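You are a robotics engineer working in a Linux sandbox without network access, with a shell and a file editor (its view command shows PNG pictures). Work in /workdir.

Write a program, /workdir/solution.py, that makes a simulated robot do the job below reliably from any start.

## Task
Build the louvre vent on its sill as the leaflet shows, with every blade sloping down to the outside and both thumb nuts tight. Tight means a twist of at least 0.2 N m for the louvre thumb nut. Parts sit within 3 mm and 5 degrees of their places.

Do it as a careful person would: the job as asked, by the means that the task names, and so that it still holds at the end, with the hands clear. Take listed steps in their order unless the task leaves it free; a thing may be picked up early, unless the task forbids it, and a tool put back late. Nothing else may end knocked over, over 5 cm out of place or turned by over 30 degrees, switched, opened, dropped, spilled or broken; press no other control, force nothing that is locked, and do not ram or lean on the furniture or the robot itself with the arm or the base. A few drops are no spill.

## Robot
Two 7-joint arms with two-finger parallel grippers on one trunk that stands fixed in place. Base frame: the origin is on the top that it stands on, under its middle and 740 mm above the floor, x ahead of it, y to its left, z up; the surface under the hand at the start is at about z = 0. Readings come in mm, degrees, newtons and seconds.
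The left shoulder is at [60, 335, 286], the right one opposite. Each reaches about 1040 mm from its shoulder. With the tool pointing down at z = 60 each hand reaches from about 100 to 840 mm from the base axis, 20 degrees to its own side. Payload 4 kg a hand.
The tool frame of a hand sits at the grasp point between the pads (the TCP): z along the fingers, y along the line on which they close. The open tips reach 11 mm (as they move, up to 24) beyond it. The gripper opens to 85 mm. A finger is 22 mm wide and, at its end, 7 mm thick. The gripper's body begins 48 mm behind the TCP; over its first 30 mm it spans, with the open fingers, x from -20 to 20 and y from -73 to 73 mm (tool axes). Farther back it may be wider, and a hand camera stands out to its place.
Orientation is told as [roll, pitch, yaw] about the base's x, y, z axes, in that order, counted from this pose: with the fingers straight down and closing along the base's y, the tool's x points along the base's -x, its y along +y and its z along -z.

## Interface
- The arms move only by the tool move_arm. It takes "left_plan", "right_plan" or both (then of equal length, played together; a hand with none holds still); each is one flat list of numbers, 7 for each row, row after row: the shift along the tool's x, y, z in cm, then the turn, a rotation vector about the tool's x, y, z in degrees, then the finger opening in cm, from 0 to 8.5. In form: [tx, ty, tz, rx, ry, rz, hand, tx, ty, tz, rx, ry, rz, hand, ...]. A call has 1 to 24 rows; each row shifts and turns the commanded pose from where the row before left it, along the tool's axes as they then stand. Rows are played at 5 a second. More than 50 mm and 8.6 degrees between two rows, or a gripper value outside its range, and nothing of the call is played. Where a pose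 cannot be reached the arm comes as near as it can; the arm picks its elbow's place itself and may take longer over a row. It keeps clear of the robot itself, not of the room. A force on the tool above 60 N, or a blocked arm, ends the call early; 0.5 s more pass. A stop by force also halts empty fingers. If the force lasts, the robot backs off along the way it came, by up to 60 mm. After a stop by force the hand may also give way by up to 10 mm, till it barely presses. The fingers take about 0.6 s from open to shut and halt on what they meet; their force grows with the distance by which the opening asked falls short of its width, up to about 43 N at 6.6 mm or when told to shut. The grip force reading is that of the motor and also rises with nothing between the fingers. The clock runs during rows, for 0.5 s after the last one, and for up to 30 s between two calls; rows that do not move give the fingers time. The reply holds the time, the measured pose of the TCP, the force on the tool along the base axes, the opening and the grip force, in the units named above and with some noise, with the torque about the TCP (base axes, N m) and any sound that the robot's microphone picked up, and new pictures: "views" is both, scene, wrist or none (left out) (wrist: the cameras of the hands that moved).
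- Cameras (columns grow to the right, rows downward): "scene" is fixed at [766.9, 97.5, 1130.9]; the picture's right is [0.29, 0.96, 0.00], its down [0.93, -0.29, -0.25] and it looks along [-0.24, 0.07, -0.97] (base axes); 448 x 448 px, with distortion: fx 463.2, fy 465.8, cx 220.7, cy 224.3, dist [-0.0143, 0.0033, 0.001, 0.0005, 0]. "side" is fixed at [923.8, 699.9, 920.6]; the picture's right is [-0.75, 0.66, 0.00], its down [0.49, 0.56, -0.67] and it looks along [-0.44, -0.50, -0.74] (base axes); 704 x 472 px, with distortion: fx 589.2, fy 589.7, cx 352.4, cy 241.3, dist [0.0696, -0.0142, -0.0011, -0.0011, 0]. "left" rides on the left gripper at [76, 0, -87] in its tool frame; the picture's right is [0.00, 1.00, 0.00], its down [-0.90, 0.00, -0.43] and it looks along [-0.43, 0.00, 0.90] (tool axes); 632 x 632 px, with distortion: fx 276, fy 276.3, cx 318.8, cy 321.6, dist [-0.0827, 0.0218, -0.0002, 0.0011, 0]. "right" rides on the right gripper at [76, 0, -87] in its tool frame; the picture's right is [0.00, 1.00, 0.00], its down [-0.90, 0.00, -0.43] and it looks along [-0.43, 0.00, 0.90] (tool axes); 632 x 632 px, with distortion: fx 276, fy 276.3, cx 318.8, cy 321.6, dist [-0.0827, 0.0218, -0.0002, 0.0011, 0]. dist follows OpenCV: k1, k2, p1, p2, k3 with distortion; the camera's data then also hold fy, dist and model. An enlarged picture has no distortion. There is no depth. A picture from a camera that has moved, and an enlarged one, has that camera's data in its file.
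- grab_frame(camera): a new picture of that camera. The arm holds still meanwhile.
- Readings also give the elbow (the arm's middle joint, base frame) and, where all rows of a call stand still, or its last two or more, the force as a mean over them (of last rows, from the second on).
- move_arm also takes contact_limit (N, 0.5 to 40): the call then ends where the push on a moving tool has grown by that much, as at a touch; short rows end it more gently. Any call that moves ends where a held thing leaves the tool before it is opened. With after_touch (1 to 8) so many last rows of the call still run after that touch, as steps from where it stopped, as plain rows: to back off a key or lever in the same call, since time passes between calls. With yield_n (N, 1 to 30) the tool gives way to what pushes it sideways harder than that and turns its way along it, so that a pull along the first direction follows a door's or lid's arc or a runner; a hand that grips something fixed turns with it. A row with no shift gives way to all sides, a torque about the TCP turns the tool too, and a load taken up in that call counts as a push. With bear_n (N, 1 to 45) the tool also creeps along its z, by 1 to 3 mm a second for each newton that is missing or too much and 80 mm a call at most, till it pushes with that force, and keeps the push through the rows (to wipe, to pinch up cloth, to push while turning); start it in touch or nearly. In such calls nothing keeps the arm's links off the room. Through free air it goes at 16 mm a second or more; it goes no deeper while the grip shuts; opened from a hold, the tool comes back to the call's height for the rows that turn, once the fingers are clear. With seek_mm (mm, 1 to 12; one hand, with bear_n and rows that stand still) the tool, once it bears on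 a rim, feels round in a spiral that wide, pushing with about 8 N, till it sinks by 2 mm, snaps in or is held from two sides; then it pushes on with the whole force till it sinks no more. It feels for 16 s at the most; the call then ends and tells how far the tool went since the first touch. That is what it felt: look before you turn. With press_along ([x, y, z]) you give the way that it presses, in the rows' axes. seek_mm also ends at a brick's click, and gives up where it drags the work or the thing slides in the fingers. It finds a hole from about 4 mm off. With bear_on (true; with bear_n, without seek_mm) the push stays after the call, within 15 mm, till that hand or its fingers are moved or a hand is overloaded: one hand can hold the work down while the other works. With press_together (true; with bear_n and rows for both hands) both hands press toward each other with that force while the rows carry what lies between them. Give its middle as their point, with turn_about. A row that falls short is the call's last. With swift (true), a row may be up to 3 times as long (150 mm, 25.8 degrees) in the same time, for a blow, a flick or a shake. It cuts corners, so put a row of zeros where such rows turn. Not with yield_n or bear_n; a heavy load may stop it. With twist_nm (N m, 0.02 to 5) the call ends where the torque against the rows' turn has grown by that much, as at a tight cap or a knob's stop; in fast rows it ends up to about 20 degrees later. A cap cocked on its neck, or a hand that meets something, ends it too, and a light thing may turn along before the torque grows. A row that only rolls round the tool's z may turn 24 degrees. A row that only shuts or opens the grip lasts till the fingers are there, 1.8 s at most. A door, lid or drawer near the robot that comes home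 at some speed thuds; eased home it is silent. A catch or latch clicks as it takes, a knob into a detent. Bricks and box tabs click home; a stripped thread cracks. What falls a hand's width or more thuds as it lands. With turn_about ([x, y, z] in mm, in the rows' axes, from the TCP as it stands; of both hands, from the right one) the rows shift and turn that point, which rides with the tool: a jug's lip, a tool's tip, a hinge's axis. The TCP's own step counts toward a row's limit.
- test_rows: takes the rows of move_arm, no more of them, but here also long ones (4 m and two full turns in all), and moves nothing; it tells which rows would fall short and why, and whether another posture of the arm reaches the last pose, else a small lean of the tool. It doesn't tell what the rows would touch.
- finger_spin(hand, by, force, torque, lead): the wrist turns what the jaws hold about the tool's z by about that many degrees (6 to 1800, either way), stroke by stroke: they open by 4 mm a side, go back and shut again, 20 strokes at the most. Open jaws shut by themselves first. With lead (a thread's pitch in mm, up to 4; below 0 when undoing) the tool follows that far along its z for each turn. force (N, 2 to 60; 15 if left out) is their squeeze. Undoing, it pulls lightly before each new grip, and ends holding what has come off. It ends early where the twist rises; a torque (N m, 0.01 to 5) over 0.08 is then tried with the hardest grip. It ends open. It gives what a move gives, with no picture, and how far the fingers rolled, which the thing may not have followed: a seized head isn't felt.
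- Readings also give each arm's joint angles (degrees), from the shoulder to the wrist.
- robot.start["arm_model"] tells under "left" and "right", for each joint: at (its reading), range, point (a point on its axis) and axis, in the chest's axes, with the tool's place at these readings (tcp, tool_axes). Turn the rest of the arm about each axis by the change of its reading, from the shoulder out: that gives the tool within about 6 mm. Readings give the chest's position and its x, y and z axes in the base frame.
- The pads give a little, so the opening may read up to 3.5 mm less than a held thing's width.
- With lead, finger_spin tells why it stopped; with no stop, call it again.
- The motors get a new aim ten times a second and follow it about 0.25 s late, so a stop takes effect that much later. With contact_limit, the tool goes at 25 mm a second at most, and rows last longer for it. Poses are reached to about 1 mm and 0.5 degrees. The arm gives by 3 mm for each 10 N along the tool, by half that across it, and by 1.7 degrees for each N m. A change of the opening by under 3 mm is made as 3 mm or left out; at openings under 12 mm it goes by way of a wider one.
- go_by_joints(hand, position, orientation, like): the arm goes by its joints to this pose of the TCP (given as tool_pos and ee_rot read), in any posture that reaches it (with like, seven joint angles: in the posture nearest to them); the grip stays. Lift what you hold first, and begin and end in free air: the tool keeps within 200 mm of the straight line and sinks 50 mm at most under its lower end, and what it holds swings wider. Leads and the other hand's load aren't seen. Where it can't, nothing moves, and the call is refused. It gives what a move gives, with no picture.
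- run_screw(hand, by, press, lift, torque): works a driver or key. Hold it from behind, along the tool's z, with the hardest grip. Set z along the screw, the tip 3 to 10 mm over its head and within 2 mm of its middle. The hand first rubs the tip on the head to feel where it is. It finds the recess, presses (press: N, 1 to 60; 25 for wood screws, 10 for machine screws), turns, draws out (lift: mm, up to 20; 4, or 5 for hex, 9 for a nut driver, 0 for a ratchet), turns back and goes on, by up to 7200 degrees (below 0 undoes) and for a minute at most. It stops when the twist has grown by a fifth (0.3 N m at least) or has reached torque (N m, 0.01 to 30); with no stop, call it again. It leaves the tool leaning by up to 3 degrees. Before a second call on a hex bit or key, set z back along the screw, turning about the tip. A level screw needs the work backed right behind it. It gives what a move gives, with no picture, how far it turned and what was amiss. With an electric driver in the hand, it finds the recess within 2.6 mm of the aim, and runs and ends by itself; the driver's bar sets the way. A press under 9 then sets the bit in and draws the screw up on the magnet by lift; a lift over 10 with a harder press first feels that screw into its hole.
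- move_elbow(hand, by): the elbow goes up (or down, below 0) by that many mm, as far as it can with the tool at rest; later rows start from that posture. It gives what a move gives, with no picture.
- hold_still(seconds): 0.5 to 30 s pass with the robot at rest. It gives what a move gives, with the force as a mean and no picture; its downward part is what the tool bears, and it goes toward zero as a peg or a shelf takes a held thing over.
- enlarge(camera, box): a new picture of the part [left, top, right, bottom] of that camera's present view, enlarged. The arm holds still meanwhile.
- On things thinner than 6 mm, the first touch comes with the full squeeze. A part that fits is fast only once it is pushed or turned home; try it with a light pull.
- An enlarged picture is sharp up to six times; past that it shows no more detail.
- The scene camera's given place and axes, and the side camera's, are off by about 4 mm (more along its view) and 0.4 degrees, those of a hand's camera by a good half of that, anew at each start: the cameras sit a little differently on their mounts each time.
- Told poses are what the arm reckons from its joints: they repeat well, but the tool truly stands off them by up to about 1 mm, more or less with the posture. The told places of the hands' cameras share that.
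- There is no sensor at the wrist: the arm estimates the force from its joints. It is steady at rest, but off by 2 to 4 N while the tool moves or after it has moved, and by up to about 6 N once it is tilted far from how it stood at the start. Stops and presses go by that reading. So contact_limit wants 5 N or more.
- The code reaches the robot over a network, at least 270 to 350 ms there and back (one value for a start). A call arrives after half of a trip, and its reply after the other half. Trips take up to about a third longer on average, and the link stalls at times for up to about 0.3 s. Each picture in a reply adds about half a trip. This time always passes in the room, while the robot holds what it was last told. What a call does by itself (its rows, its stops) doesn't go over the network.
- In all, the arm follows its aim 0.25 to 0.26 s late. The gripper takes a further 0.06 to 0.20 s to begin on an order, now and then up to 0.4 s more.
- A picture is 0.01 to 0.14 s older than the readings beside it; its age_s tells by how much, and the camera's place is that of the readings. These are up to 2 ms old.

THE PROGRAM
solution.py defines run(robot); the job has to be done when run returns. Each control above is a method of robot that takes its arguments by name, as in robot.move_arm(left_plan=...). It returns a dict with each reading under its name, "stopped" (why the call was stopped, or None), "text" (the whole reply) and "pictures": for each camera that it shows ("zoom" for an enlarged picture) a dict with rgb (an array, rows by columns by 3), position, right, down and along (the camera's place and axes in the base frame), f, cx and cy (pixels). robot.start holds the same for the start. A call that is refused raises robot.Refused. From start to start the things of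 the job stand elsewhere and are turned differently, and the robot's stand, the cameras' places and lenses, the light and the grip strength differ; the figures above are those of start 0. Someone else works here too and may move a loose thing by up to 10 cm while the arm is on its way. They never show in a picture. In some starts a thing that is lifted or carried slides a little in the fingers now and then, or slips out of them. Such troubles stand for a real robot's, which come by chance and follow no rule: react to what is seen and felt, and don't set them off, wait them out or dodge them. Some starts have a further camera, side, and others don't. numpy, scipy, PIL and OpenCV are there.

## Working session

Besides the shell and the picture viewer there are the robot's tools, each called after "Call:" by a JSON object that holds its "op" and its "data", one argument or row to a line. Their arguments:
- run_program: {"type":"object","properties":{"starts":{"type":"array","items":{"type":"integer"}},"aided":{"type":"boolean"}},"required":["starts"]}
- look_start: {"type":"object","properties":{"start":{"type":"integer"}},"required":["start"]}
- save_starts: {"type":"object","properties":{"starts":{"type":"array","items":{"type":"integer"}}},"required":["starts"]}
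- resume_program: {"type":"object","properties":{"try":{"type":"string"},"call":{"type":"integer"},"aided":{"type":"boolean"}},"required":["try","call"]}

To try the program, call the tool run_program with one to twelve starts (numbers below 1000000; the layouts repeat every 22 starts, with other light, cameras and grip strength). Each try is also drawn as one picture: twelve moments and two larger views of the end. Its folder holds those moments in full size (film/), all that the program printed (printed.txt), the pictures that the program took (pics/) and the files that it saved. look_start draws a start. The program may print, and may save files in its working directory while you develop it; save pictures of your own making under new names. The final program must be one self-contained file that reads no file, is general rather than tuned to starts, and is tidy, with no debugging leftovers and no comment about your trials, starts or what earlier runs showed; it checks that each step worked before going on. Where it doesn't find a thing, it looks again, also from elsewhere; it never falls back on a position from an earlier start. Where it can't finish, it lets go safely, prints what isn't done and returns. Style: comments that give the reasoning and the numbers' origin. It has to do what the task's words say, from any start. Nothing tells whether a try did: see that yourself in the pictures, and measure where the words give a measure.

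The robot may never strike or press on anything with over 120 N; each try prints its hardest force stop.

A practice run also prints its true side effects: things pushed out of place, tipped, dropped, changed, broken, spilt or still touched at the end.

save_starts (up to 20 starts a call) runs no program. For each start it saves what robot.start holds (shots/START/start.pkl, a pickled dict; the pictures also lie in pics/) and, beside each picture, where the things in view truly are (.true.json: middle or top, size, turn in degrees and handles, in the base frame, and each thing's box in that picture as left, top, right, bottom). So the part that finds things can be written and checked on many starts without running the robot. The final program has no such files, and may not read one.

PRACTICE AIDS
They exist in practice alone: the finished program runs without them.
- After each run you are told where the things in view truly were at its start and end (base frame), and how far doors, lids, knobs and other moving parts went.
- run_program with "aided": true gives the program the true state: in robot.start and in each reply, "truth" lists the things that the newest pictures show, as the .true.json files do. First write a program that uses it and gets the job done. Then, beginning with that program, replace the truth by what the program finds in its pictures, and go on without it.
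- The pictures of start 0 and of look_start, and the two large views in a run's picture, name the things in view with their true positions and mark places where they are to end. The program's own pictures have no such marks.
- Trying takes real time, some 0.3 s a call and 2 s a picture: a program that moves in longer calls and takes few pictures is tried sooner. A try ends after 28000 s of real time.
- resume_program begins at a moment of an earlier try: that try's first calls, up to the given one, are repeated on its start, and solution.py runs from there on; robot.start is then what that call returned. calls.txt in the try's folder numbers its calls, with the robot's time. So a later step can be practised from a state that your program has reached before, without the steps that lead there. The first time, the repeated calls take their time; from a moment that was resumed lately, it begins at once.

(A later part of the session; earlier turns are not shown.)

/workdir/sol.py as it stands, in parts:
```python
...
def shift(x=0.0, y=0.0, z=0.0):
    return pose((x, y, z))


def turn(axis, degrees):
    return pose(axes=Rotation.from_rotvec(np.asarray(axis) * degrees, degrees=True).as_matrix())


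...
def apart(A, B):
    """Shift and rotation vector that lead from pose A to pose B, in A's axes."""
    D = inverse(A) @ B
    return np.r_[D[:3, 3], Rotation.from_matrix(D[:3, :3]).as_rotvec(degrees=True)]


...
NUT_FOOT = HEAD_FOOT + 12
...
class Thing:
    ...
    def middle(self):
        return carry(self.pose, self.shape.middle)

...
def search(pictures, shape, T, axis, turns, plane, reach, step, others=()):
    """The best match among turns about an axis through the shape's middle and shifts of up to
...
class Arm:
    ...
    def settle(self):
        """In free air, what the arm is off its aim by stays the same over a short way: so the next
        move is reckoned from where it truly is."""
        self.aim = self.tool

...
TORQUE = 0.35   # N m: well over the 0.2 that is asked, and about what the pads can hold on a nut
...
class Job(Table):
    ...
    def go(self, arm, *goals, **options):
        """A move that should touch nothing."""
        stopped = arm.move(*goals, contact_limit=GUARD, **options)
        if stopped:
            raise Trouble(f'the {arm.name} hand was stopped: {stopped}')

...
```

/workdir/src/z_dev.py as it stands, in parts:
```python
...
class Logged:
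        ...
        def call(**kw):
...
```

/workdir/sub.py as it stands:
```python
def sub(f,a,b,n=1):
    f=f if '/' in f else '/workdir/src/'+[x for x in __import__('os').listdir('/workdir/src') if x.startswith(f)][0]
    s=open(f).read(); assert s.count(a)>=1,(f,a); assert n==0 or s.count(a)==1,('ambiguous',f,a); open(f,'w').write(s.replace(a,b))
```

```bash
cd /workdir; cat src/g_build.py | sed -n 1,520p
```

```text
# ------------------------------------------------------------------------------------- building

STEPS = [step for level in range(4) for step in (('grey holder', 1, level), ('black holder', -1, level), ('blade', 0, level))]
STEPS += [('channel', 1, 0), ('channel', -1, 0), ('head', 0, 0), ('nut', 1, 0), ('nut', -1, 0)]
GUARD = 14      # N: ends a move through what should be free air; the reading itself is off by up to 6
TOUCH = 8       # N: the least that is surely a touch
SEATED = 3.5    # mm: a touch this near the expected height is the seat; the nearest rim lies 5 mm higher
TORQUE = 0.35   # N m: well over the 0.2 that is asked, and about what the pads can hold on a nut
TIGHT = 0.25    # N m: will do where the pads slip before that; the twist is told to about 0.025
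TRIES = 14      # moves and searches that one step may take


class Hold:
    """A part that has just been gripped, and how it sits in the fingers from then on."""

    def __init__(self, arm, part, grasp):
        self.arm, self.shape, self.grasp = arm, part.shape, grasp
        self.kind = part.kind    # DEV
        self.sits = self.seems = inverse(grasp.tool)    # its pose in the tool frame: truly, and to the camera
        if edge_on(grasp):
            self.gauge(part.pose)

    def pictures(self):
        spots = edge_marks(self.grasp)[:, None] if edge_on(self.grasp) else [carry(self.sits, self.shape.corners)]
        return [self.arm.picture(carry(self.arm.tool, spot)) for spot in spots]

    def gauge(self, resting_pose):
        """Edge on, depth is told only by the edge's width, with an error of some mm.  But while the
        blade still rests, its height is known, and so its corner tells where it is lengthwise.
        The error stays the same: from then on only what changes counts."""
        def along_pads(T):
            return inverse(self.grasp.tool @ twist(apart(self.grasp.tool, inverse(T) @ tool) * [1, 0, 1, 0, 1, 0]))

        pictures, tool = self.pictures(), self.arm.tool
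        T = refine(pictures, self.shape, tool @ along_pads(resting_pose), (0, 1, 0, 0.5, 0, 0.5), 2)[0]
        shifts = np.outer(np.arange(-10, 10, 0.25), T[:3, 0])
        self.sits = self.seems = along_pads(pose(shifts[match(pictures[0], self.shape, T, shifts, 0.3).argmax()]) @ T)
        note('gauge', apart(resting_pose, tool @ self.sits))
        self.seems = self.slide(pictures)[0] @ self.sits

    def slide(self, pictures=None):
        """How the part has moved in the tool frame, and the share of its edges that bears that out.
        It can slide and turn only along the pads."""
        pictures, tool, shape = pictures or self.pictures(), self.arm.tool, self.shape
        fingers = [box_planes(b) for b in move_boxes(tool, hand_boxes(self.grasp.width)[:7])]
        x, y, z = tool[:3, :3].T
        if edge_on(self.grasp):
            # A wide search alone can be caught by an edge in the background.
            fits = [refine(pictures, shape, tool @ self.seems, (3, 0.5, 2, 0.3, 3, 0.3), span, fingers, tool) for span in (0.8, 4)]
        else:
            starts = [home_in(pictures, shape, tool @ turn(Y, degrees) @ self.seems, y, (x, z), 7, 2.5, fingers, 0.4)[1]
                      for degrees in (0, -5, 5, -10, 10)]
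            fits = [refine(pictures, shape, T, (1.5, 0.5, 1.5, 0.3, 2, 0.3), 1.5, fingers, tool) for T in starts]
        # Of poses that fit about as well, the one that calls for the least slide is the likeliest.
        slides = [(inverse(tool) @ T @ inverse(self.seems), share) for T, share in fits]
        slide, share = max(slides, key=lambda s: s[1] - (angle(np.eye(4), s[0]) + distance(np.eye(4), s[0])) / 200)
        note('held', self.kind, [round(s, 2) for _, s in slides], apart(np.eye(4), slide))
        debug(pictures, self.kind, tool @ slide @ self.seems, fingers)
        return slide, share


class Job(Table):
    """The steps of the leaflet."""

    def __init__(self, robot):
        super().__init__(robot)
        self.failed = []            # plans that met something
        self.hold = None            # of the part that was gripped last
        self.setback = self.tipped = False
        self.twists = [1, -1, 1]    # the first nut is tried again once the second has pulled the head down

    # Choosing what to move where.

    def plans(self, part, starts, ways, fitting):
        """The plans for a part, best first; those much like one that has failed come last."""
        def ends(plan):
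            return [T @ plan.grasp.tool for T in (plan.start, plan.way.poses[-1])]

        starts, doubtful = [U for T in starts for U in twins(part.kind, T)], []
        for plan in plans(self.arms, part, grasps_of(part.kind, fitting), starts, ways, self.things, self.loose):
            if any(plan.arm is old.arm and all(distance(A, B) < 15 and angle(A, B) < 12 for A, B in zip(ends(plan), ends(old)))
                   for old in self.failed):
                doubtful.append(plan)
            else:
                yield plan
        yield from doubtful

    def free_spots(self, part):
        """Places on the table with room for this part and a hand, the roomiest first."""
        obstacles = np.concatenate([POLE, BASES] + [t.boxes() for t in self.others(part)])
        size = np.linalg.norm(part.shape.corners[:, :2] - part.shape.middle[:2], axis=1).max()
        room = np.minimum(point_gaps(self.spots, obstacles).min(1), point_gaps(self.spots + 120 * Z, obstacles).min(1))
        spots = []
        for k in np.argsort(-room):
            if room[k] > min(size, 40) + 8 and all(np.linalg.norm(self.spots[k] - spot) > 70 for spot in spots):
                spots.append(self.spots[k])
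        return spots[:8]

    def stands(self, part, spot, quarters):
        """The poses in which the part has room on this spot, so many quarter turns off upright.
        For no spot: in the rack's free slots."""
        if spot is None:
            poses = [slot @ turn(Z, yaw) for slot in self.slots for yaw in (0, 180)]
        else:
            poses = [pose(spot) @ turn(Z, yaw) @ T for T in resting(part.kind) if quarter_turns(part.kind, T) == quarters
                     for yaw in range(0, 360, 45)]
        around = np.concatenate([t.boxes() for t in self.others(part) if spot is not None or t.kind != 'rack'])
        return [T for T in poses if hand_clearance(T[None], part.shape.boxes, around, -np.inf)[0] > (2 if spot is None else 8)]

    def relay(self, part, ways):
        """A plan that sets the part down where it can be taken better, and more upright if it has
        fallen over; or None.  It is worth as much as its worse half."""
        if not next(self.plans(part, [part.pose], [way_down(T) for T in twins(part.kind, part.pose)], False), None):
            return None
        lying = quarter_turns(part.kind, part.pose)
        best = None
        # Failing a quarter turn toward upright, it is moved as it lies to where there is room for that.
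        for quarters in sorted({max(lying - 1, 0), lying}):
            for spot in [None] * (part.kind == 'blade') + self.free_spots(part):
                goals = [way_down(T) for T in self.stands(part, spot, quarters - 1)] if quarters else ways
                stands, onward = self.stands(part, spot, quarters), {}
                for plan in itertools.islice(self.plans(part, stands, goals, not quarters), 100):
                    for T in twins(part.kind, plan.start)[:2]:
                        onward.setdefault(T.round(3).tobytes(), way_down(T)._replace(merit=np.sqrt(plan.merit)))
                # A quarter turn is a gain even where the next move is not yet in sight.
                for T in stands * (quarters < lying):
                    onward.setdefault(T.round(3).tobytes(), way_down(T)._replace(merit=0.3))
                plan = next(self.plans(part, [part.pose], list(onward.values()), False), None)
                if plan and (not best or plan.merit > best.merit):
                    best = plan
                if best and best.merit > 0.2:
                    return best
            if best and best.merit > 0.03:
                break
        return best

    def make_room(self, part, ways):
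        """A neighbour that stands in the part's way and a plan that moves it off; or None."""
        def gap(other):
            return min(np.linalg.norm(other.middle() - p) for p in (part.middle(), ways[0].poses[-1][:3, 3]))

        for other in sorted((t for t in self.loose if t is not part), key=gap)[:6]:
            self.remove(other)
            helps = next(self.plans(part, [part.pose], ways, True), None) or self.relay(part, ways)
            self.add(other)
            if helps:
                spots = sorted(self.free_spots(other), key=lambda spot: -np.linalg.norm(spot - other.middle()))
                for spot in [None] * (other.kind == 'blade') + spots:
                    stands = [T for quarters in range(quarter_turns(other.kind, other.pose) + 1) for T in self.stands(other, spot, quarters)]
                    plan = next(self.plans(other, [other.pose], [way_down(T) for T in stands if distance(T, other.pose) > 30], False), None)
                    if plan:
                        return other, plan
        return None

    def choose(self, kind, ways):
        """What to move next toward this step: a part, its plan, and whether that is the step itself."""
        parts = [t for t in self.loose if t.kind == kind]
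        options = [(part, next(self.plans(part, [part.pose], ways, True), None)) for part in parts]
        options = [(part, plan, True) for part, plan in options if plan]
        if options and kind == 'blade':
            # The blade next to the sill goes first: the louvre soon stands in the hand's way.
            return min(options, key=lambda o: distance(o[0].pose, self.sill.pose) + 500 * (o[1].merit < 0.1))
        if options:
            return max(options, key=lambda o: o[1].merit)
        for part in sorted(parts, key=lambda t: quarter_turns(kind, t.pose)):
            plan = self.relay(part, ways)
            if plan:
                return part, plan, False
        for part in parts:
            other = self.make_room(part, ways)
            if other:
                return *other, False
        raise Trouble(f'no way to fit a {kind}' if parts else f'no {kind} is to be found')

    # Moving a part.

    def go(self, arm, *goals, **options):
        """A move that should touch nothing."""
        stopped = arm.move(*goals, contact_limit=GUARD, **options)
        if stopped:
            raise Trouble(f'the {arm.name} hand was stopped: {stopped}')

    def back_out(self, arm):
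        """Takes the hand back to the height of travel by the way that it came."""
        while arm.back:
            stopped = all(arm.move(arm.back[-1], contact_limit=force) for force in (GUARD, 25, 35))
            # Next to its own shoulder the arm does not rise all the way; above all things is enough.
            if stopped and hand_clearance(arm.tool[None], np.r_[hand_boxes(round(arm.gap)), arm.load], (), CEILING)[0] < 0:
                raise Trouble(f'the {arm.name} hand is stuck')
            arm.back.pop()

    def look_round(self, arm):
        """A picture before the hand goes down.  Someone may have moved something into its way."""
        picture, known = self.look(arm), len(self.missing)
        self.watch([picture])
        if len(self.missing) > known:
            raise Trouble(f'a {self.missing[-1].kind} is not where it was')
        return picture

    def pick(self, part, plan):
        arm, grasp = plan.arm, plan.grasp
        part.pose = plan.start
        self.travel(arm, plan.pick)
        arm.back = [arm.tool]
        for height, reach in ((55, 6), (0, 4)):
            if not self.locate(part, [self.look_round(arm)], reach):
                self.failed.append(plan)
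                self.lose(part)
                raise Trouble(f'the {part.kind} is not where it was')
            arm.settle()
            arm.back.append(arm.tool)
            stopped = arm.move(shift(z=height) @ part.pose @ grasp.tool, opening=grasp.opening, contact_limit=GUARD)
            if stopped:
                self.failed.append(plan)
                self.lose(part)
                raise Trouble(f'the hand met something over the {part.kind}: {stopped}')
        arm.move(opening=max(grasp.width - 8, 0), rest=1)
        if not arm.grips(grasp.width):
            gap = arm.gap
            arm.let_go(grasp.opening)
            self.failed.append(plan)
            self.lose(part)
            raise Trouble(f'the fingers closed to {gap} mm on the {part.kind}')
        self.remove(part)
        arm.load, arm.width = held_boxes(part.shape, grasp), grasp.width
        arm.back = [way_in(part.shape, grasp, [part.pose])[0]]
        self.hold = Hold(arm, part, grasp)

    def frame_error(self, picture, without=None):
        """How far this picture puts the sill and what is on it from their known place.  What the
        arm reckons in this posture is off by as much, so goals near the sill are moved alike."""
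        built = [t for t in [self.sill] + self.fitted if t is not without]
        others = in_the_way([t for t in self.things if t not in built], self.sill.shape, self.sill.pose, [picture])
        error, share = refine([picture], joined(built), picture.bias, (1, 1, 1, 0.15, 0.15, 0.15), 2, others, picture.frame)
        note('frame', share, apart(self.sill.pose @ shift(z=180), error @ self.sill.pose @ shift(z=180)))
        # A standing frame shows two thirds of its edges or more in their places, a tipped one under half.
        self.tipped |= share < 0.55 and picture.dist is not None and len(self.fitted) <= STEPS.index(('head', 0, 0))
        return error if share > 0.4 else picture.bias

    def place(self, part, plan, fitting):
        arm, grasp = plan.arm, plan.grasp
        self.travel(arm, plan.place)
        picture = self.look_round(arm)
        error = self.frame_error(picture) if fitting else np.eye(4)
        slide, share = self.hold.slide()
        if fitting and self.tipped:
            raise Trouble('the sill does not stand as it did')
        if fitting and share <= 0.45:
            raise Trouble('it is not seen clearly in the fingers')
        if fitting and edge_on(grasp) and (np.abs(apart(np.eye(4), slide)) > (2, 2, 3, 2, 2, 2)).any():
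            raise Trouble('it has slid in the fingers')
        held = slide @ self.hold.sits if share > 0.45 else self.hold.sits
        goals = [error @ T @ inverse(held) for T in plan.way.poses]
        arm.back = [arm.tool]
        arm.settle()
        self.go(arm, goals[0])
        arm.back.append(goals[0])
        arm.settle()
        (getattr(self, 'fit_' + part.kind.split()[-1]) if fitting else self.set_down)(arm, *goals[1:])
        note('at seat', apart(goals[-1] @ held, arm.tool @ held))
        arm.let_go(grasp.opening)
        part.pose = plan.way.poses[-1]
        self.add(part)
        arm.back = way_out(grasp, arm.tool)[:0:-1]

    def carry(self, part, plan, fitting):
        """Brings a part to its place.  One that will not go there is put back."""
        arm = plan.arm
        self.pick(part, plan)
        undo = plan._replace(way=way_down(part.pose), place=plan.pick)
        for goal in (plan, plan, undo, undo):
            try:
                self.back_out(arm)
                self.place(part, goal, fitting and goal is plan)
                break
            except Slipped:
                part.pose = arm.tool @ inverse(plan.grasp.tool)
                self.missing.append(part)
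                arm.let_go(plan.grasp.opening)
                raise
            except Trouble as trouble:
                print(f'{part.kind}: {trouble}')
        if arm.width:
            self.put_down(arm)
            self.missing.append(part)
        self.back_out(arm)
        if goal is undo:
            self.failed.append(plan)
            raise Trouble(f'the {part.kind} did not get to its place')

    def put_down(self, arm):
        """The last resort: what the hand holds goes straight down till it touches, and is let go."""
        arm.back.append(arm.tool)
        arm.move(shift(z=-hand_clearance(arm.tool[None], arm.load, (), most=np.inf)[0] - 2) @ arm.tool, contact_limit=TOUCH)
        arm.let_go(arm.width + 16)

    # Fitting.  Each gets the tool's poses along the rest of the part's way.

    def lower(self, arm, goal):
        """Sets the part down by touch.  Gives how far above the goal it came to rest."""
        arm.move(shift(z=-2) @ goal, step=1.5, contact_limit=TOUCH)
        return arm.tool[2, 3] - goal[2, 3]

    def set_down(self, arm, goal):
        if self.lower(arm, goal) > 6:
            raise Trouble('it meets something on its way down')

    def thread_on(self, arm, goal):
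        """Lowers a part over a stud or a post.  Where it lands on a rim, the hand feels round."""
        for _ in range(3):
            if self.lower(arm, goal) < SEATED:
                return
            arm.move(rest=2, bear_n=10, seek_mm=3, press_along=(-arm.tool[2, :3]).tolist())
            arm.settle()
            goal = shift(*(arm.tool - goal)[:2, 3]) @ goal
        if self.lower(arm, goal) > SEATED:
            raise Trouble('it does not go on')

    def fit_holder(self, arm, seat):
        def above(height):
            return shift(z=height - arm.tool[2, 3]) @ arm.aim

        self.thread_on(arm, shift(z=POST_TOP - 10 - STUD_TOP - 4) @ arm.aim)
        arm.settle()
        # Guided by the post it goes faster, and some rubbing is no stop.
        arm.move(above(min(seat[2, 3] + 5, arm.tool[2, 3])), contact_limit=20)
        self.thread_on(arm, above(seat[2, 3]))

    def fit_blade(self, arm, seat):
        # An end that lands on a holder turns the blade in the fingers, with too little force to be felt.
        before = self.hold.slide()[0]
        for height in (24, 5):
            arm.move(shift(z=height) @ seat, step=3, contact_limit=TOUCH)
            slide, share = self.hold.slide()
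            if share < 0.45 or angle(before, slide) > 2.5:
                raise Trouble('it does not go between the holders')
        if self.lower(arm, seat) > SEATED:
            raise Trouble('it does not get down to its ledges')

    def fit_channel(self, arm, seat):
        inward = unit((seat - arm.tool)[:3, 3] * [1, 1, 0])
        arm.move(pose(inward * 2.5 + Z * 1.5) @ seat, step=2, contact_limit=TOUCH + 2)
        if (seat - arm.tool)[:3, 3] @ inward > 2.5:
            raise Trouble('it does not slide on')
        self.lower(arm, shift(z=-1.5) @ arm.aim)

    def fit_head(self, arm, over, seat):
        self.go(arm, over)
        arm.back.append(over)
        arm.settle()
        self.thread_on(arm, seat)

    def fit_nut(self, arm, on, turned):
        self.thread_on(arm, on)
        # A first part of a turn under a light push starts the thread.
        arm.move(arm.aim @ inverse(on) @ turned, bear_n=5)
        arm.settle()

    def seated(self, part, pictures):
        """Whether most of these pictures show the part in the next seat, as closely as the task asks."""
        shape, verdicts = part.shape, []
        # What sits on a post or a stud cannot be off sideways, and its height is felt better than seen.
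        limits = (3, 3, 3, 5, 5, 5) if part.kind in ('blade', 'channel') else (5, 5, 6, 5, 5, 5)
        for picture in pictures:
            T = self.frame_error(picture) @ self.next_seat()
            others = in_the_way(self.others(part), shape, T, [picture])
            U, share = refine([picture], shape, T, (2, 2, 5, 2, 2, 0) if part.kind == 'nut' else (2,) * 6, 4, others)
            score = match(picture, shape, U, np.zeros((1, 3)), 1.5 / picture.scale(U[:3, 3]), others)[0]
            off = np.abs(apart(T @ pose(shape.middle), U @ pose(shape.middle)))
            note('seated', part.kind, score, share, apart(T, U))
            debug([picture], part.kind, U, others)
            # The blade below can pass for a missing one with four fifths of the edges, but it matches poorly.
            enough = 0.6 if part.kind != 'blade' else 0.7 if score > SURE else 0.85
            verdicts.append(share > enough and score > LIKELY and (off < limits).all())
        return 2 * sum(verdicts) > len(verdicts)

    def next_seat(self):
        step = STEPS[len(self.fitted)]
        return self.sill.pose @ (shift(z=THREAD_START - NUT_FOOT - 1) if step[0] == 'nut' else np.eye(4)) @ seat_of(*step)

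    def accept(self, part):
        part.pose, part.faint = self.next_seat(), False
        self.remove(part)
        self.things.append(part)
        self.fitted.append(part)

    def advance(self):
        """Does the next step of the leaflet, or a move that prepares it."""
        step = STEPS[len(self.fitted)]
        for part in self.loose:
            if part.kind == step[0] and misfit(part.shape, part.pose, self.next_seat()) < 3:
                return self.accept(part)    # a search has found it right where it belongs
        ways = [Way([self.sill.pose @ T for T in way.poses], way.merit) for way in ways_to(*step)]
        part, plan, fitting = self.choose(step[0], ways)
        note('PLAN', step, part.kind, fitting, plan.arm.name, plan.merit, 'lean', lean_of(plan.start @ plan.grasp.tool), lean_of(plan.way.poses[-1] @ plan.grasp.tool), part.middle())
        self.carry(part, plan, fitting)
        if fitting:
            if not self.seated(part, [self.look(plan.arm)]):
                self.lose(part)
                raise Trouble(f'the {part.kind} is not seen in its place')
            self.accept(part)

    def right_sill(self):
        """A knock can leave the sill wedged between its stops, tipped by up to 9 degrees.  Fingers
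        that shut where a stud belongs push it upright; then they press it down."""
        self.tipped = False
        obstacles = np.concatenate([POLE] + [t.boxes() for t in self.others(self.sill)])
        for side in (1, -1):
            options = []
            for arm, grasp in itertools.product(self.arms, pinches(np.array([side * POST_X, 0, 190]), Y, 6, -Z, (0, -20, 20), 4, room=39)):
                tools = way_out(grasp, self.sill.pose @ grasp.tool)[::-1]
                posture, merit = best_posture(arm, tools, np.r_[obstacles, PARKING[-arm.side]])
                options.append((merit * room_for(grasp, tools, obstacles), arm, posture, tools[-1]))
            merit, arm, posture, tool = max(options, key=lambda o: o[0])
            if merit > 0:
                self.travel(arm, posture)
                arm.back = [arm.tool]
                self.go(arm, tool, opening=85)
                for opening in (60, 45, 30, 15, 3):
                    arm.move(opening=opening, rest=1)
                arm.move(shift(z=-6) @ tool, step=1.5, contact_limit=TOUCH)
                arm.let_go(40)
                self.back_out(arm)

    def regroup(self):
        """After a setback: the hands come up, and what is missing is looked for, first in its place."""
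        for arm in self.arms:
            self.back_out(arm)
        if self.tipped:
            self.right_sill()
        if len(self.fitted) < len(STEPS):
            kind = STEPS[len(self.fitted)][0]
            middle = carry(self.next_seat(), SHAPES[kind].middle)
            for part in [t for t in self.missing if t.kind == kind and np.linalg.norm((t.middle() - middle)[:2]) < 50][:1]:
                if self.seated(part, self.close_views(middle, 0.7 * part.shape.radius + 15)):
                    self.missing.remove(part)
                    self.accept(part)
        self.hunt()

    def tighten(self, nut):
        """Spins a nut down its stud till it takes the torque, and makes sure that it then sits on the head."""
        plan = next(self.plans(nut, [nut.pose], [way_down(T) for T in twins('nut', nut.pose)], True), None)
        if not plan:
            raise Trouble('no hand gets at the nut')
        arm, grasp = plan.arm, plan.grasp
        self.travel(arm, plan.pick)
        arm.back = [arm.tool]
        error = self.frame_error(self.look(arm), nut)
        picture = self.look(arm, nut.middle() + block(*[(-18, 18)] * 3))
        T, share = refine([picture], nut.shape, error @ plan.start, (1, 1, 3, 0, 0, 0), 4, self.hiding(nut, [picture]))
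        note('nut', share, apart(error @ plan.start, T))
        debug([picture], 'nut', T)
        if share < 0.5:
            self.lose(nut)
            raise Trouble('the nut is not on its stud')
        # The M6 thread has a pitch of 1 mm: the nut has six turns to go, and a call makes two or three.
        for _ in range(6):
            # Strokes that slip let the hand creep off the nut, so each call begins from its middle.
            arm.settle()
            self.go(arm, T @ grasp.tool @ turn(Z, apart(T @ grasp.tool, arm.tool)[5]), opening=grasp.opening)
            stopped = arm.call('finger_spin', hand=arm.name, by=1800, force=40, torque=TORQUE, lead=1)
            T = shift(z=-min(abs(arm.reply['fingers rolled']) / 360, T[2, 3] - NUT_FOOT)) @ T
            if stopped:
                break
        arm.settle()
        arm.let_go(grasp.opening)
        arm.back = way_out(grasp, arm.tool)[:0:-1]
        self.back_out(arm)
        T = refine([self.look(arm, nut.middle() + block(*[(-18, 18)] * 3))], nut.shape, T, (1, 1, 3, 0, 0, 0), 4)[0]
        nut.pose = shift(z=T[2, 3] - nut.pose[2, 3]) @ nut.pose
        note('tightened', T[2, 3])
        slipped_at = re.search(r'about ([\d.]+) N m', str(stopped))
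        tight = float(slipped_at[1]) >= TIGHT if slipped_at else 'torque' in str(stopped)
        if not tight or T[2, 3] > NUT_FOOT + 3:
            raise Trouble(f'the nut stands {T[2, 3] - NUT_FOOT:.0f} mm over the head; the turning ended so: {stopped}')

    def build(self):
        self.survey()
        self.setback = bool(self.missing)
        self.carry_on()

    def carry_on(self):
        tries = collections.Counter()
        while self.twists:
            stage = len(self.fitted), len(self.twists)
            tries[stage] += 1
            if tries[stage] > TRIES:
                raise Trouble('too many tries')
            note('STAGE', self)
            try:
                if self.setback or self.tipped:
                    self.setback = False
                    self.regroup()
                elif len(self.fitted) < len(STEPS):
                    self.advance()
                else:
                    self.tighten(min(self.fitted[-2:], key=lambda t: distance(t.pose, self.sill.pose @ seat_of('nut', self.twists[0], 0))))
                    self.twists.pop(0)
            except Trouble as trouble:
                print(f'setback: {trouble}')
                self.setback = True

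    def withdraw(self):
        """Leaves the hands empty and clear."""
        for arm in self.arms:
            with contextlib.suppress(Trouble):
                if arm.width:
                    self.put_down(arm)
            with contextlib.suppress(Trouble):
                self.back_out(arm)
        for arm in self.arms:
            with contextlib.suppress(Trouble):
                self.park(arm)

    def undone(self):
        parts = [f'{kind} {level + 1}' if kind[-6:] in ('holder', 'blade') else kind for kind, _, level in STEPS[len(self.fitted):]]
        return ', '.join(parts + ['tightening the nuts'] * bool(self.twists))


def run(robot):
```

```bash
cd /workdir; cp -r src src_bak_2230; python3 - <<'E'
from sub import sub
sub('g_', '''TORQUE = 0.35   # N m: well over the 0.2 that is asked, and about what the pads can hold on a nut
TIGHT = 0.25    # N m: will do where the pads slip before that; the twist is told to about 0.025
''', '''TIGHT = 0.23    # N m: the 0.2 that is asked, and the noise of the reading; even a weak grip holds that
TIGHTER = 0.35  # N m: a margin on top, as far as the pads hold
''')
sub('g_', '''        # The M6 thread has a pitch of 1 mm: the nut has six turns to go, and a call makes two or three.
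        for _ in range(6):
            # Strokes that slip let the hand creep off the nut, so each call begins from its middle.
            arm.settle()
            self.go(arm, T @ grasp.tool @ turn(Z, apart(T @ grasp.tool, arm.tool)[5]), opening=grasp.opening)
            stopped = arm.call('finger_spin', hand=arm.name, by=1800, force=40, torque=TORQUE, lead=1)
            T = shift(z=-min(abs(arm.reply['fingers rolled']) / 360, T[2, 3] - NUT_FOOT)) @ T
            if stopped:
                break
        arm.settle()
''', '''
        def spin(degrees, torque):
            # Strokes that slip let the hand creep off the nut, so each call begins from its middle.
            arm.settle()
            self.go(arm, T @ grasp.tool @ turn(Z, apart(T @ grasp.tool, arm.tool)[5]), opening=grasp.opening)
            stopped = arm.call('finger_spin', hand=arm.name, by=degrees, torque=torque, lead=1)
            T[2, 3] = max(T[2, 3] - abs(arm.reply['fingers rolled']) / 360, NUT_FOOT)
            return stopped

        # The M6 thread has a pitch of 1 mm: the nut has six turns to go, and a call makes two or three.
        stopped = next(filter(None, (spin(1800, TIGHT) for _ in range(4))), None)
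        spin(90, TIGHTER)
        arm.settle()
''')
sub('g_', '''        slipped_at = re.search(r'about ([\\d.]+) N m', str(stopped))
        tight = float(slipped_at[1]) >= TIGHT if slipped_at else 'torque' in str(stopped)
        if not tight or T[2, 3] > NUT_FOOT + 3:''', '''        if 'torque asked' not in str(stopped) or T[2, 3] > NUT_FOOT + 3:''')
E
grep -n "re\.\(search\|match\|find\)\|import re\|^import\|^from" src/*.py; grep -h "finger_spin" runs/02[67]*/printed.txt | grep -o "stopped.*" | cut -c1-150 | sed 's/[0-9.]\+/N/g' | sort | uniq -c; cat src/z_dev.py
```

```text
src/a_base.py:11:import collections
src/a_base.py:12:import contextlib
src/a_base.py:13:import copy
src/a_base.py:14:import functools
src/a_base.py:15:import heapq
src/a_base.py:16:import itertools
src/a_base.py:17:import re
src/a_base.py:19:import cv2
src/a_base.py:20:import numpy as np
src/a_base.py:21:from scipy import ndimage
src/a_base.py:22:from scipy.spatial import ConvexHull
src/a_base.py:23:from scipy.spatial.transform import Rotation
src/z_dev.py:2:import pickle, time, traceback
     15 stopped: it turns too hard, or the strokes slip, at about N N m
      2 stopped: the grip shut on nothing
     38 stopped: the twist at the wrist rose to the torque asked for
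# ---- development only
import pickle, time, traceback
np.set_printoptions(precision=2, suppress=True, linewidth=200)
def note(*what):
    if what[0] == 'STAGE':
        return save(what[1])
    if what[0] == 'STOP':
        return print('TRACE ' + traceback.format_exc()[-900:])
    print('   ', *[round(float(w), 2) if isinstance(w, (float, np.floating)) else w for w in what], flush=True)

class Logged:
    def __init__(s, robot):
        s.r, s.start, s.n, s.Refused = robot, robot.start, 0, robot.Refused
    def __getattr__(s, name):
        if name.startswith('_'): raise AttributeError(name)
        def call(**kw):
            try: o = getattr(s.r, name)(**kw)
            except s.Refused as e:
                print('REFUSED', name, str(e)[:60], {k: np.round(v).tolist() for k, v in kw.items() if k in ('like', 'position')}); raise
            s.n += 1
            h = kw.get('hand') or kw.get('camera') or ('left' if 'left_plan' in kw else 'right')
            extra = {k: v for k, v in kw.items() if k not in ('hand', 'camera', 'left_plan', 'right_plan', 'position', 'orientation', 'like', 'box', 'press_along')}
            if name == 'go_by_joints': extra['dq'] = round(np.abs(np.array(kw['like']) - o[h + '_joint angles']).max())
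            if name in ('grab_frame', 'enlarge'): print(f'#{s.n} {name} {h}')
            else:
                more = o['text'].split('chest axes')[-1].split('\n')[1:] + [l for l in o['text'].split('\n') if 'sound' in l]
                print(f"#{s.n} {o['time_s']:.0f}s {name} {h}", extra, o[h + '_tool_pos'], o[h + '_ee_rot'], 'F', o[h + '_ft_force'], 'M', o[h + '_moment'], 'gap', o[h + '_finger_gap'], o[h + '_grip_force'], ' | '.join(l[:110] for l in more), flush=True)
            return o
        return call

def debug(pictures, kind, T, others=()):
    for k, picture in enumerate(pictures):
        im = picture.rgb[..., ::-1].astype(np.uint8).copy()
        for u, v in edge_samples(picture, SHAPES[kind], T, others)[1]:
            if abs(u) < 2000 and abs(v) < 2000: cv2.circle(im, (int(round(u)), int(round(v))), 1, (0, 0, 255), -1)
        cv2.imwrite(f'fit_{ROBOT.n:03d}_{k}_{kind.split()[-1]}.jpg', im)

def save(job):
    robot = job.robot
    for a in job.arms: a.lens.rgb = a.lens.free = None; a.lens.cache = {}
    state = dict(n=robot.n, job={k: v for k, v in vars(job).items() if k not in ('robot', 'arms', 'things', 'loose', 'sill', 'missing', 'fitted', 'failed', 'hold')},
                 arms=[{**{k: v for k, v in vars(a).items() if k not in ('chain', 'lens', 'robot', 'reply')}, 'chain': vars(a.chain), 'lens': vars(a.lens)} for a in job.arms],
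                 things=[(t.kind, t.pose, t in job.loose) for t in job.things], missing=[(t.kind, t.pose) for t in job.missing],
                 fitted=[job.things.index(t) for t in job.fitted])
    pickle.dump(state, open(f'state_{robot.n:03d}.pkl', 'wb'))
    print(f'=== fitted {len(job.fitted)} at call {robot.n}', flush=True)

def restore(robot, state):
    def make(cls, d):
        o = cls.__new__(cls); o.__dict__.update(d); return o
    job = make(Job, state['job']); job.robot = robot; robot.n = state['n']; job.failed = []; vars(job).setdefault('slots', []); vars(job).setdefault('tipped', False)
    job.arms = [make(Arm, {**a, 'chain': make(Chain, a['chain']), 'lens': make(Picture, a['lens']), 'robot': robot}) for a in state['arms']]
    job.things = [Thing(k, T) for k, T, _ in state['things']]
    job.loose = [t for t, s in zip(job.things, state['things']) if s[2]]
    job.missing = [Thing(*m) for m in state['missing']]
    job.fitted = [job.things[k] for k in state['fitted']]
    job.sill = next(t for t in job.things if t.kind == 'sill')
    return job

STATE = None
LAST = 99
final_run, final_advance, final_withdraw = run, Job.advance, Job.withdraw

def advance(self):
    if len(self.fitted) >= LAST: raise KeyboardInterrupt
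    final_advance(self)
Job.advance = advance

DROPS = 0
final_pick, final_survey = Job.pick, Job.survey

def let_fall(job, part, plan):
    arm, rnd, kind = plan.arm, job.dice, part.kind
    h = rnd.uniform(55, 110); arm.move(shift(z=h) @ arm.aim, contact_limit=GUARD)
    if kind == 'blade':
        T = shift(*rnd.uniform(-25, 25, 2)) @ pose(arm.aim[:3, 3]) @ turn(Z, rnd.uniform(-25, 25)) @ pose(-arm.aim[:3, 3]) @ arm.aim @ turn(X, rnd.uniform(-15, 15))
        options = [T]
    else:
        a = {'nut': 58, 'channel': 20, 'head': 12}.get(kind, 55)
        options = [arm.aim @ turn(Y, s * a) for s in rnd.permutation([1, -1])] + [arm.aim @ turn(X, 35 * s) for s in (1, -1)]
    boxes = np.r_[hand_boxes(plan.grasp.opening), arm.load]
    for T in options:
        if hand_clearance(line_of([arm.aim, T], 10), boxes, np.r_[job.obstacles(), BASES]).min() > 5 and lean_of(T) < 70:
            arm.back.append(arm.aim); arm.move(T, contact_limit=GUARD); break
    part.pose = arm.tool @ inverse(plan.grasp.tool); job.missing.append(part); arm.let_go(plan.grasp.opening + 10)
    raise Slipped(f'DEV dropped the {kind} from {h:.0f} at {part.middle().round()}')

def pick(self, part, plan):
    final_pick(self, part, plan)
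    if part.kind in getattr(self, 'victims', ()):
        self.victims.remove(part.kind); let_fall(self, part, plan)
Job.pick = pick

def survey(self):
    final_survey(self)
    if not DROPS: return
    self.dice = np.random.default_rng(int(abs(self.robot.start['left_tool_pos'][0]) * 10) + DROPS)
    for kind in ['nut', self.dice.choice(['grey holder', 'black holder']), self.dice.choice(['channel', 'channel', 'head'])]:
        kind = str(kind); self.victims = [kind]
        ways = [Way([self.sill.pose @ T for T in w.poses], w.merit) for w in ways_to(*next(s for s in STEPS if s[0] == kind))]
        options = [(t, next(self.plans(t, [t.pose], [way_down(t.pose)], True), None)) for t in self.loose if t.kind == kind]
        options = [o for o in options if o[1]]
        if not options: continue
        part, plan = options[self.dice.integers(len(options))]; setback = False
        for k in range(8):
            note('STAGE', self)
            try:
                if k == 0: self.carry(part, plan, False)
                elif setback or part in self.missing: setback = False; self.regroup()
                elif lean_of(part.pose @ turn(X, 180)) < 3 and part.pose[2, 3] < 3 or kind == 'channel' and abs(part.pose[2, 2]) > 0.998:
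                    print(f'DEV {kind} stands at {part.middle().round()}'); break
                else:
                    plan = self.relay(part, ways)
                    print(f'DEV {kind} lies {part.middle().round()} z-axis {part.pose[:3, 2].round(2)}; relay {plan and (round(plan.merit, 2), plan.grasp.width)}')
                    if not plan: break
                    self.carry(part, plan, False)
            except Trouble as trouble:
                print(f'setback: {trouble}'); setback = True
    self.victims = ['blade']
Job.survey = survey

def run(robot):
    import builtins
    t0 = time.time(); said = []
    def tee(*a, **k):
        if a and isinstance(a[0], str) and not a[0].startswith(('#', '   ', '===')): said.append(f'[{robot.n}] ' + a[0][:900 if a[0].startswith('TRACE') else 130])
        builtins.print(*a, **k)
    globals()['print'] = tee
    robot = globals()['ROBOT'] = Logged(robot)
    try:
        if STATE:
            import base64
            job = restore(robot, pickle.loads(base64.b64decode(STATE))); job.carry_on(); job.withdraw()
        else:
            final_run(robot)
    except KeyboardInterrupt:
        pass
    except Exception:
        traceback.print_exc(); said.append(traceback.format_exc()[-600:])
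    builtins.print(' ' * 2600)
    builtins.print('\n'.join(said), 'wall', round(time.time() - t0), 'cpu', round(time.process_time()), 'MB', __import__('resource').getrusage(0).ru_maxrss // 1024)
```

```bash
cd /workdir; grep -h -B3 -A3 "finger_spin" runs/02[67]*/printed.txt | grep "finger_spin" | grep -v "torque asked" | grep stopped | cut -c1-400 | head -20; grep -n "shut on nothing" runs/02[67]*/printed.txt | cut -c1-300; cat mk.py; cat src/d_arm.py | sed -n 100,260p
```

```text
#499 2037s finger_spin left {'by': 1800, 'force': 20, 'torque': 0.4, 'lead': 1} [350.7, 59.3, 216.3] [-0.8, -0.3, -67.0] F [1.1, 1.1, -1.0] M [0.16, 0.36, 0.19] gap 39.9 0.0 fingers rolled: 679.0 | strokes: 6 | stopped: it turns too hard, or the strokes slip, at about 0.35 N m
#509 2119s finger_spin left {'by': 1800, 'force': 20, 'torque': 0.4, 'lead': 1} [350.1, 59.0, 216.6] [-0.4, 0.0, 21.7] F [0.6, -1.7, -1.1] M [0.18, 0.14, 0.14] gap 39.9 0.1 fingers rolled: 628.0 | strokes: 6 | stopped: it turns too hard, or the strokes slip, at about 0.33 N m
#519 2171s finger_spin left {'by': 1800, 'force': 20, 'torque': 0.4, 'lead': 1} [350.2, 58.9, 214.9] [-0.2, -0.5, -14.0] F [-1.1, -0.2, -1.0] M [-0.01, 0.11, 0.12] gap 39.9 0.0 fingers rolled: 274.0 | strokes: 4 | stopped: it turns too hard, or the strokes slip, at about 0.36 N m
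#535 1968s finger_spin left {'by': 1206.0, 'force': 20, 'torque': 0.4, 'lead': 1} [306.3, 163.9, 212.5] [-0.3, 0.3, 96.1] F [0.7, 0.9, -0.3] M [-0.2, -0.06, 0.07] gap 39.9 0.1 fingers rolled: 418.0 | strokes: 5 | stopped: it turns too hard, or the strokes slip, at about 0.33 N m
#545 2108s finger_spin left {'by': 1800, 'force': 20, 'torque': 0.4, 'lead': 1} [306.5, 164.0, 214.3] [0.2, -0.2, 152.4] F [1.7, 0.7, 0.8] M [-0.03, 0.23, 0.05] gap 39.9 0.1 fingers rolled: 428.0 | strokes: 7 | stopped: it turns too hard, or the strokes slip, at about 0.34 N m
#557 2382s finger_spin left {'by': 1603.0, 'force': 20, 'torque': 0.4, 'lead': 1} [306.7, 165.8, 225.0] [-1.4, -0.9, -19.0] F [0.9, 0.0, 0.7] M [0.01, 0.05, 0.08] gap 41.2 0.0 fingers rolled: 322.0 | strokes: 4 | stopped: it turns too hard, or the strokes slip, at about 0.30 N m
#579 2664s finger_spin left {'by': 1393.0, 'force': 20, 'torque': 0.4, 'lead': 1} [148.0, 5.7, 215.4] [-0.3, -0.2, -18.4] F [0.4, 1.8, 0.3] M [-0.38, -0.05, 0.21] gap 39.9 0.0 fingers rolled: 179.0 | strokes: 4 | stopped: it turns too hard, or the strokes slip, at about 0.31 N m
#589 2715s finger_spin left {'by': 1800, 'force': 20, 'torque': 0.4, 'lead': 1} [146.8, 6.7, 216.8] [0.2, -0.3, -76.8] F [1.7, 1.4, 0.5] M [0.01, 0.07, 0.09] gap 40.7 0.0 fingers rolled: 321.0 | strokes: 4 | stopped: it turns too hard, or the strokes slip, at about 0.36 N m
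#599 2801s finger_spin left {'by': 1800, 'force': 20, 'torque': 0.4, 'lead': 1} [147.6, 6.4, 214.8] [0.1, 0.0, 91.9] F [-0.4, 1.7, 1.3] M [-0.09, -0.27, 0.13] gap 39.9 0.2 fingers rolled: 520.0 | strokes: 8 | stopped: it turns too hard, or the strokes slip, at about 0.36 N m
#609 2923s finger_spin left {'by': 1800, 'force': 20, 'torque': 0.4, 'lead': 1} [147.6, 6.1, 215.8] [-0.3, -0.6, -58.7] F [-2.1, 1.7, 1.0] M [-0.08, -0.43, 0.27] gap 41.2 0.0 fingers rolled: 325.0 | strokes: 4 | stopped: it turns too hard, or the strokes slip, at about 0.34 N m
#620 3045s finger_spin left {'by': 1800, 'force': 20, 'torque': 0.4, 'lead': 1} [146.2, 5.7, 224.8] [0.3, -0.1, -33.9] F [0.4, 2.4, 1.0] M [-0.2, -0.17, 0.14] gap 0.0 12.9 fingers rolled: 321.0 | strokes: 3 | stopped: the grip shut on nothing
#631 3173s finger_spin left {'by': 1800, 'force': 20, 'torque': 0.4, 'lead': 1} [147.5, 5.9, 215.3] [0.2, -0.4, 28.1] F [0.9, 2.5, 1.1] M [-0.29, 0.11, 0.11] gap 39.9 0.0 fingers rolled: 266.0 | strokes: 4 | stopped: it turns too hard, or the strokes slip, at about 0.38 N m
#641 3227s finger_spin left {'by': 1800, 'force': 20, 'torque': 0.4, 'lead': 1} [147.5, 5.8, 216.0] [-0.1, 0.2, 21.7] F [0.5, 1.6, -0.3] M [-0.23, -0.19, 0.01] gap 39.9 0.1 fingers rolled: 231.0 | strokes: 5 | stopped: it turns too hard, or the strokes slip, at about 0.35 N m
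#698 2777s finger_spin left {'by': 1756.0, 'force': 20, 'torque': 0.4, 'lead': 1} [260.2, -48.0, 214.0] [0.4, 0.2, -52.2] F [-1.8, -0.8, -0.5] M [-0.08, -0.31, 0.1] gap 40.0 0.0 fingers rolled: 291.0 | strokes: 4 | stopped: it turns too hard, or the strokes slip, at about 0.36 N m
#736 3298s finger_spin left {'by': 1689.0, 'force': 20, 'torque': 0.4, 'lead': 1} [259.0, -49.7, 226.0] [0.2, -0.2, -41.3] F [1.7, 0.6, 0.5] M [-0.17, 0.15, -0.09] gap 0.0 13.3 fingers rolled: 142.0 | strokes: 2 | stopped: the grip shut on nothing
#747 3426s finger_spin left {'by': 1800, 'force': 20, 'torque': 0.4, 'lead': 1} [260.3, -47.3, 217.2] [0.4, -0.4, -75.3] F [0.2, 0.5, -0.9] M [-0.17, 0.2, -0.14] gap 41.3 0.1 fingers rolled: 320.0 | strokes: 4 | stopped: it turns too hard, or the strokes slip, at about 0.35 N m
#757 3485s finger_spin left {'by': 1800, 'force': 20, 'torque': 0.4, 'lead': 1} [260.5, -47.6, 215.9] [-0.1, -0.3, -44.4] F [0.1, 1.6, -1.2] M [-0.34, -0.09, 0.05] gap 41.3 0.1 fingers rolled: 401.0 | strokes: 4 | stopped: it turns too hard, or the strokes slip, at about 0.37 N m
runs/026_start446/printed.txt:904:#620 3045s finger_spin left {'by': 1800, 'force': 20, 'torque': 0.4, 'lead': 1} [146.2, 5.7, 224.8] [0.3, -0.1, -33.9] F [0.4, 2.4, 1.0] M [-0.2, -0.17, 0.14] gap 0.0 12.9 fingers rolled: 321.0 | strokes: 3 | stopped: the grip shut on nothing
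runs/026_start446/printed.txt:910:setback: the nut stands 1 mm over the head; the turning ended so: the grip shut on nothing
runs/026_start446/printed.txt:965:[624] setback: the nut stands 1 mm over the head; the turning ended so: the grip shut on nothing
runs/026_start457/printed.txt:1062:#736 3298s finger_spin left {'by': 1689.0, 'force': 20, 'torque': 0.4, 'lead': 1} [259.0, -49.7, 226.0] [0.2, -0.2, -41.3] F [1.7, 0.6, 0.5] M [-0.17, 0.15, -0.09] gap 0.0 13.3 fingers rolled: 142.0 | strokes: 2 | stopped: the grip shut on nothing
runs/026_start457/printed.txt:1068:setback: the nut stands -0 mm over the head; the turning ended so: the grip shut on nothing
runs/026_start457/printed.txt:1132:[740] setback: the nut stands -0 mm over the head; the turning ended so: the grip shut on nothing
# usage: mk.py [LAST] [state.pkl]  -> solution.py (development build)
import sys,glob,base64,pickle
s=''.join(open(f).read() for f in sorted(glob.glob('/workdir/src/*.py')))
open('/workdir/sol.py','w').write(s)
import os
s=s.replace('DROPS = 0','DROPS = '+os.environ.get('DROPS','0'))
if len(sys.argv)>1: s=s.replace('LAST = 99',f'LAST = {sys.argv[1]}')
if len(sys.argv)>2:
    b=open(sys.argv[2],'rb').read(); print('resume at call',pickle.loads(b)['n'])
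    s=s.replace('STATE = None',f'STATE = {base64.b64encode(b)!r}')
open('/workdir/solution.py','w').write(s)
        a = np.radians(swivel)[:, None]
        ahead = (self.upper ** 2 - self.fore ** 2 + far ** 2) / (2 * far)
        elbow = ahead * line + np.sqrt(np.maximum(self.upper ** 2 - ahead ** 2, 0)) * (
            np.cos(a) * np.cross(line, side) + np.sin(a) * side)
        back = np.where((elbow[:, :2] * wrist[:, :2]).sum(1) < 0, -1, 1)
        q1 = np.arctan2(back * elbow[:, 1], back * elbow[:, 0])
        q2 = back * np.arccos(unit(elbow)[:, 2])
        R = about(Z, q1) @ about(Y, q2)
        fore = (unit(far * line - elbow)[:, None] @ R)[:, 0]
        q3, q4 = np.arctan2(fore[:, 1], fore[:, 0]), np.arccos(fore[:, 2].clip(-1, 1))
        M = (R @ about(Z, q3) @ about(Y, q4)).swapaxes(1, 2) @ goals[:, :3, :3] @ self.upright.T
        bend = np.where(M[:, 0, 2] < -0.3 * np.abs(M[:, 1, 2]), -1, 1)
        q5, q7 = np.arctan2(bend * M[:, 1, 2], bend * M[:, 0, 2]), np.arctan2(bend * M[:, 2, 1], -bend * M[:, 2, 0])
        q6 = bend * np.arccos(M[:, 2, 2].clip(-1, 1))
        return self.follow(np.degrees(np.c_[q1, q2, q3, q4, q5, q6, q7]) * self.sign, goals, 5)

    def spare(self, q):
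        """Degrees left to the nearest joint limit; a nearly straight elbow counts as one."""
        return np.minimum(np.minimum(q - self.low, self.high - q).min(-1), (q[..., 3] - 12) / 2)

    def balls(self, q):
        """Tool poses, and the links as balls: middles (n, k, 3) and radii; upper arm first."""
        T, points, _ = self.forward(q)
        ends = (points[:, 1], points[:, 3], points[:, 5], T[:, :3, 3] - 128 * T[:, :3, 2])
        middles, radii = [], []
        for a, b, n, radius, joint in zip(ends, ends[1:], (7, 7, 7), (48, 44, 41), (60, 50, 44)):
            middles += [a + (b - a) * k / n for k in range(1, n + 1)]
            radii += [radius] * (n - 1) + [joint]
        return T, np.stack(middles, 1), np.array(radii, float)


class Arm:
    """One arm: where it is, where it was told to be, and its moves."""

    def __init__(self, robot, name):
        start = robot.start
        self.robot, self.name, self.side = robot, name, 1 if name == 'left' else -1
        self.chain = Chain(start['arm_model'][name], pose(start['chest position'], np.array(start['chest axes']).T))
        self.lens = Picture(start['pictures'][name])
        self.fix = np.eye(4)    # from the camera's told pose to its true one
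        self.bias = np.eye(4)   # from the sill's known place to where this arm saw it
        self.wood = None        # the table's colour in this camera
        self.offset = np.eye(4)         # from the tool's readings to where its camera's place puts it
        self.load = np.zeros((0, 15))   # what it holds, as boxes in the tool frame
        self.width = 0.0                # and how wide that is between the fingers
        self.back = []                  # the poses through which it gets back to the height of travel
        self.parked = False
        self.read(start)
        self.aim, self.opening = self.tool, 85.0

    def read(self, reply):
        def get(key):
            return np.array(reply[f'{self.name}_{key}'], float)

        axes = Rotation.from_euler('xyz', get('ee_rot'), degrees=True).as_matrix() @ DOWN
        self.tool = self.offset @ pose(get('tool_pos'), axes)
        self.q, self.force, self.moment = get('joint angles'), get('ft_force'), get('moment')
        self.gap = float(get('finger_gap'))
        return reply

    def grips(self, width):
        # The pads give by up to 3.5 mm; on a thin blade they cannot give by half of it.
        return width - min(4.5, width / 2) < self.gap < width + 2

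    def call(self, control, **arguments):
        """Works one of the robot's controls.  Gives why it was stopped, or None."""
        try:
            self.reply = self.read(getattr(self.robot, control)(**arguments))
        except self.robot.Refused as refusal:
            raise Refusal(f'{control} was refused: {refusal}') from None
        stopped = self.reply['stopped']
        if self.width and (self.gap < self.width and not self.grips(self.width) or 'left the tool' in str(stopped)):
            self.aim = self.tool
            raise Slipped(f'it slipped out of the {self.name} hand')
        return stopped

    def let_go(self, opening):
        self.load, self.width = self.load[:0], 0.0
        self.move(opening=opening, rest=1)

    def picture(self, around=None):
        """A new picture from the hand's camera; with around, an enlargement that takes in these points."""
        if around is None:
            reply = self.robot.grab_frame(camera=self.name)
        else:
            uv = self.lens.project(around, self.tool @ CAMERA).clip(0, self.lens.size)
            half = np.clip(np.ptp(uv, axis=0).max() / 2 + 12, 53, self.lens.size.min() / 2)    # 53: six times
            middle = np.clip((uv.min(0) + uv.max(0)) / 2, half, self.lens.size - half)
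            reply = self.robot.enlarge(camera=self.name, box=[int(v) for v in np.r_[middle - half, middle + half]])
        picture = Picture(reply['pictures'][self.name if around is None else 'zoom'], self.wood, self.fix)
        self.wood = picture.wood if self.wood is None else self.wood
        # The tool's readings and the camera's told place differ by about a millimetre that changes
        # slowly with the posture.  Things are placed by pictures, so the camera's word holds.
        change = pose(carry(picture.told, -CAMERA[:3, 3] @ CAMERA[:3, :3]) - self.tool[:3, 3])
        self.offset, self.tool, self.aim = change @ self.offset, change @ self.tool, change @ self.aim
        return picture

    def settle(self):
        """In free air, what the arm is off its aim by stays the same over a short way: so the next
        move is reckoned from where it truly is."""
        self.aim = self.tool

    def boxes(self):
        """The arm as an obstacle for the other one."""
        T, middles, radii = self.chain.balls(self.q[None])
        links = [box(*(m[:, None] + [-r, r])) for m, r in zip(middles[0], radii + 10)]
        return np.r_[links, move_boxes(T[0], np.r_[hand_boxes(round(self.gap)), self.load])]

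    def link_clearance(self, q, obstacles, floor=0.0):
        """Tool poses, and the least gap between the links and the obstacles, the floor, the arm's
        own base or the room behind the robot, of which nothing is known."""
        T, middles, radii = self.chain.balls(q)
        flat = middles.reshape(-1, 3)
        own, other = BASE[self.side], BASE[-self.side]
        gaps = point_gaps(flat, np.r_[obstacles, other, [BEHIND]]).min(1).reshape(len(q), -1) - radii
        gaps[:, 9:] = np.minimum(gaps, point_gaps(flat, own).min(1).reshape(len(q), -1) - radii)[:, 9:]
        gaps = np.minimum(gaps, np.minimum(middles[..., 2] - floor, middles[..., 0] + 330) - radii)
        folded = np.linalg.norm(middles[:, -1, None] - middles[:, :4], axis=-1).min(1) - 130
        return T, np.minimum(gaps.min(1), folded)

    def rows(self, goals, opening, step):
        rows, at = [], self.aim
        for goal in goals:
            n = int(max(1, np.ceil(distance(at, goal) / step), np.ceil(angle(at, goal) / min(8.0, step / 4))))
            for a, b in itertools.pairwise([between(at, goal, k / n) for k in range(n + 1)]):
                rows.append(np.r_[apart(a, b) * [0.1, 0.1, 0.1, 1, 1, 1], opening / 10])
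            at = goal
        return rows

    def move(self, *goals, opening=None, step=30.0, rest=0, **options):
        """Straight moves through the goal poses, then rest rows standing still.  Gives why the
        move was stopped, or None."""
        self.opening = self.opening if opening is None else opening
        rows = self.rows(goals, self.opening, step) + [np.r_[np.zeros(6), self.opening / 10]] * rest
        goal = goals[-1] if goals else self.aim
        for k in range(0, len(rows), 24):
            plan = [float(v) for v in np.concatenate(rows[k:k + 24])]
            stopped = self.call('move_arm', **{f'{self.name}_plan': plan}, **options)
            if stopped:
                self.aim = self.tool
                return stopped
        # An arm that falls short carries on from where it is, not from what it was told.
        short = distance(self.tool, goal) > 8 or angle(self.tool, goal) > 3
        self.aim = self.tool if short else goal
        return 'the arm fell short' if short else None

    def go_by_joints(self, q):
        goal = self.chain.forward(q[None])[0][0]
        self.parked, self.back = False, []
        try:
            stopped = self.call('go_by_joints', hand=self.name, position=goal[:3, 3].tolist(), like=q.tolist(),
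                                orientation=Rotation.from_matrix(goal[:3, :3] @ DOWN).as_euler('xyz', degrees=True).tolist())
        except Refusal:
            # The same way, in short straight steps.
            stopped = self.move(*self.chain.forward(np.linspace(self.q, q, int(np.abs(q - self.q).max() / 6) + 2))[0][1:])
        self.aim = self.tool
        if stopped or distance(self.tool, goal) > 10:
            raise Trouble(f'the {self.name} arm was stopped on its way: {stopped}')


def line_of(goals, step):
```

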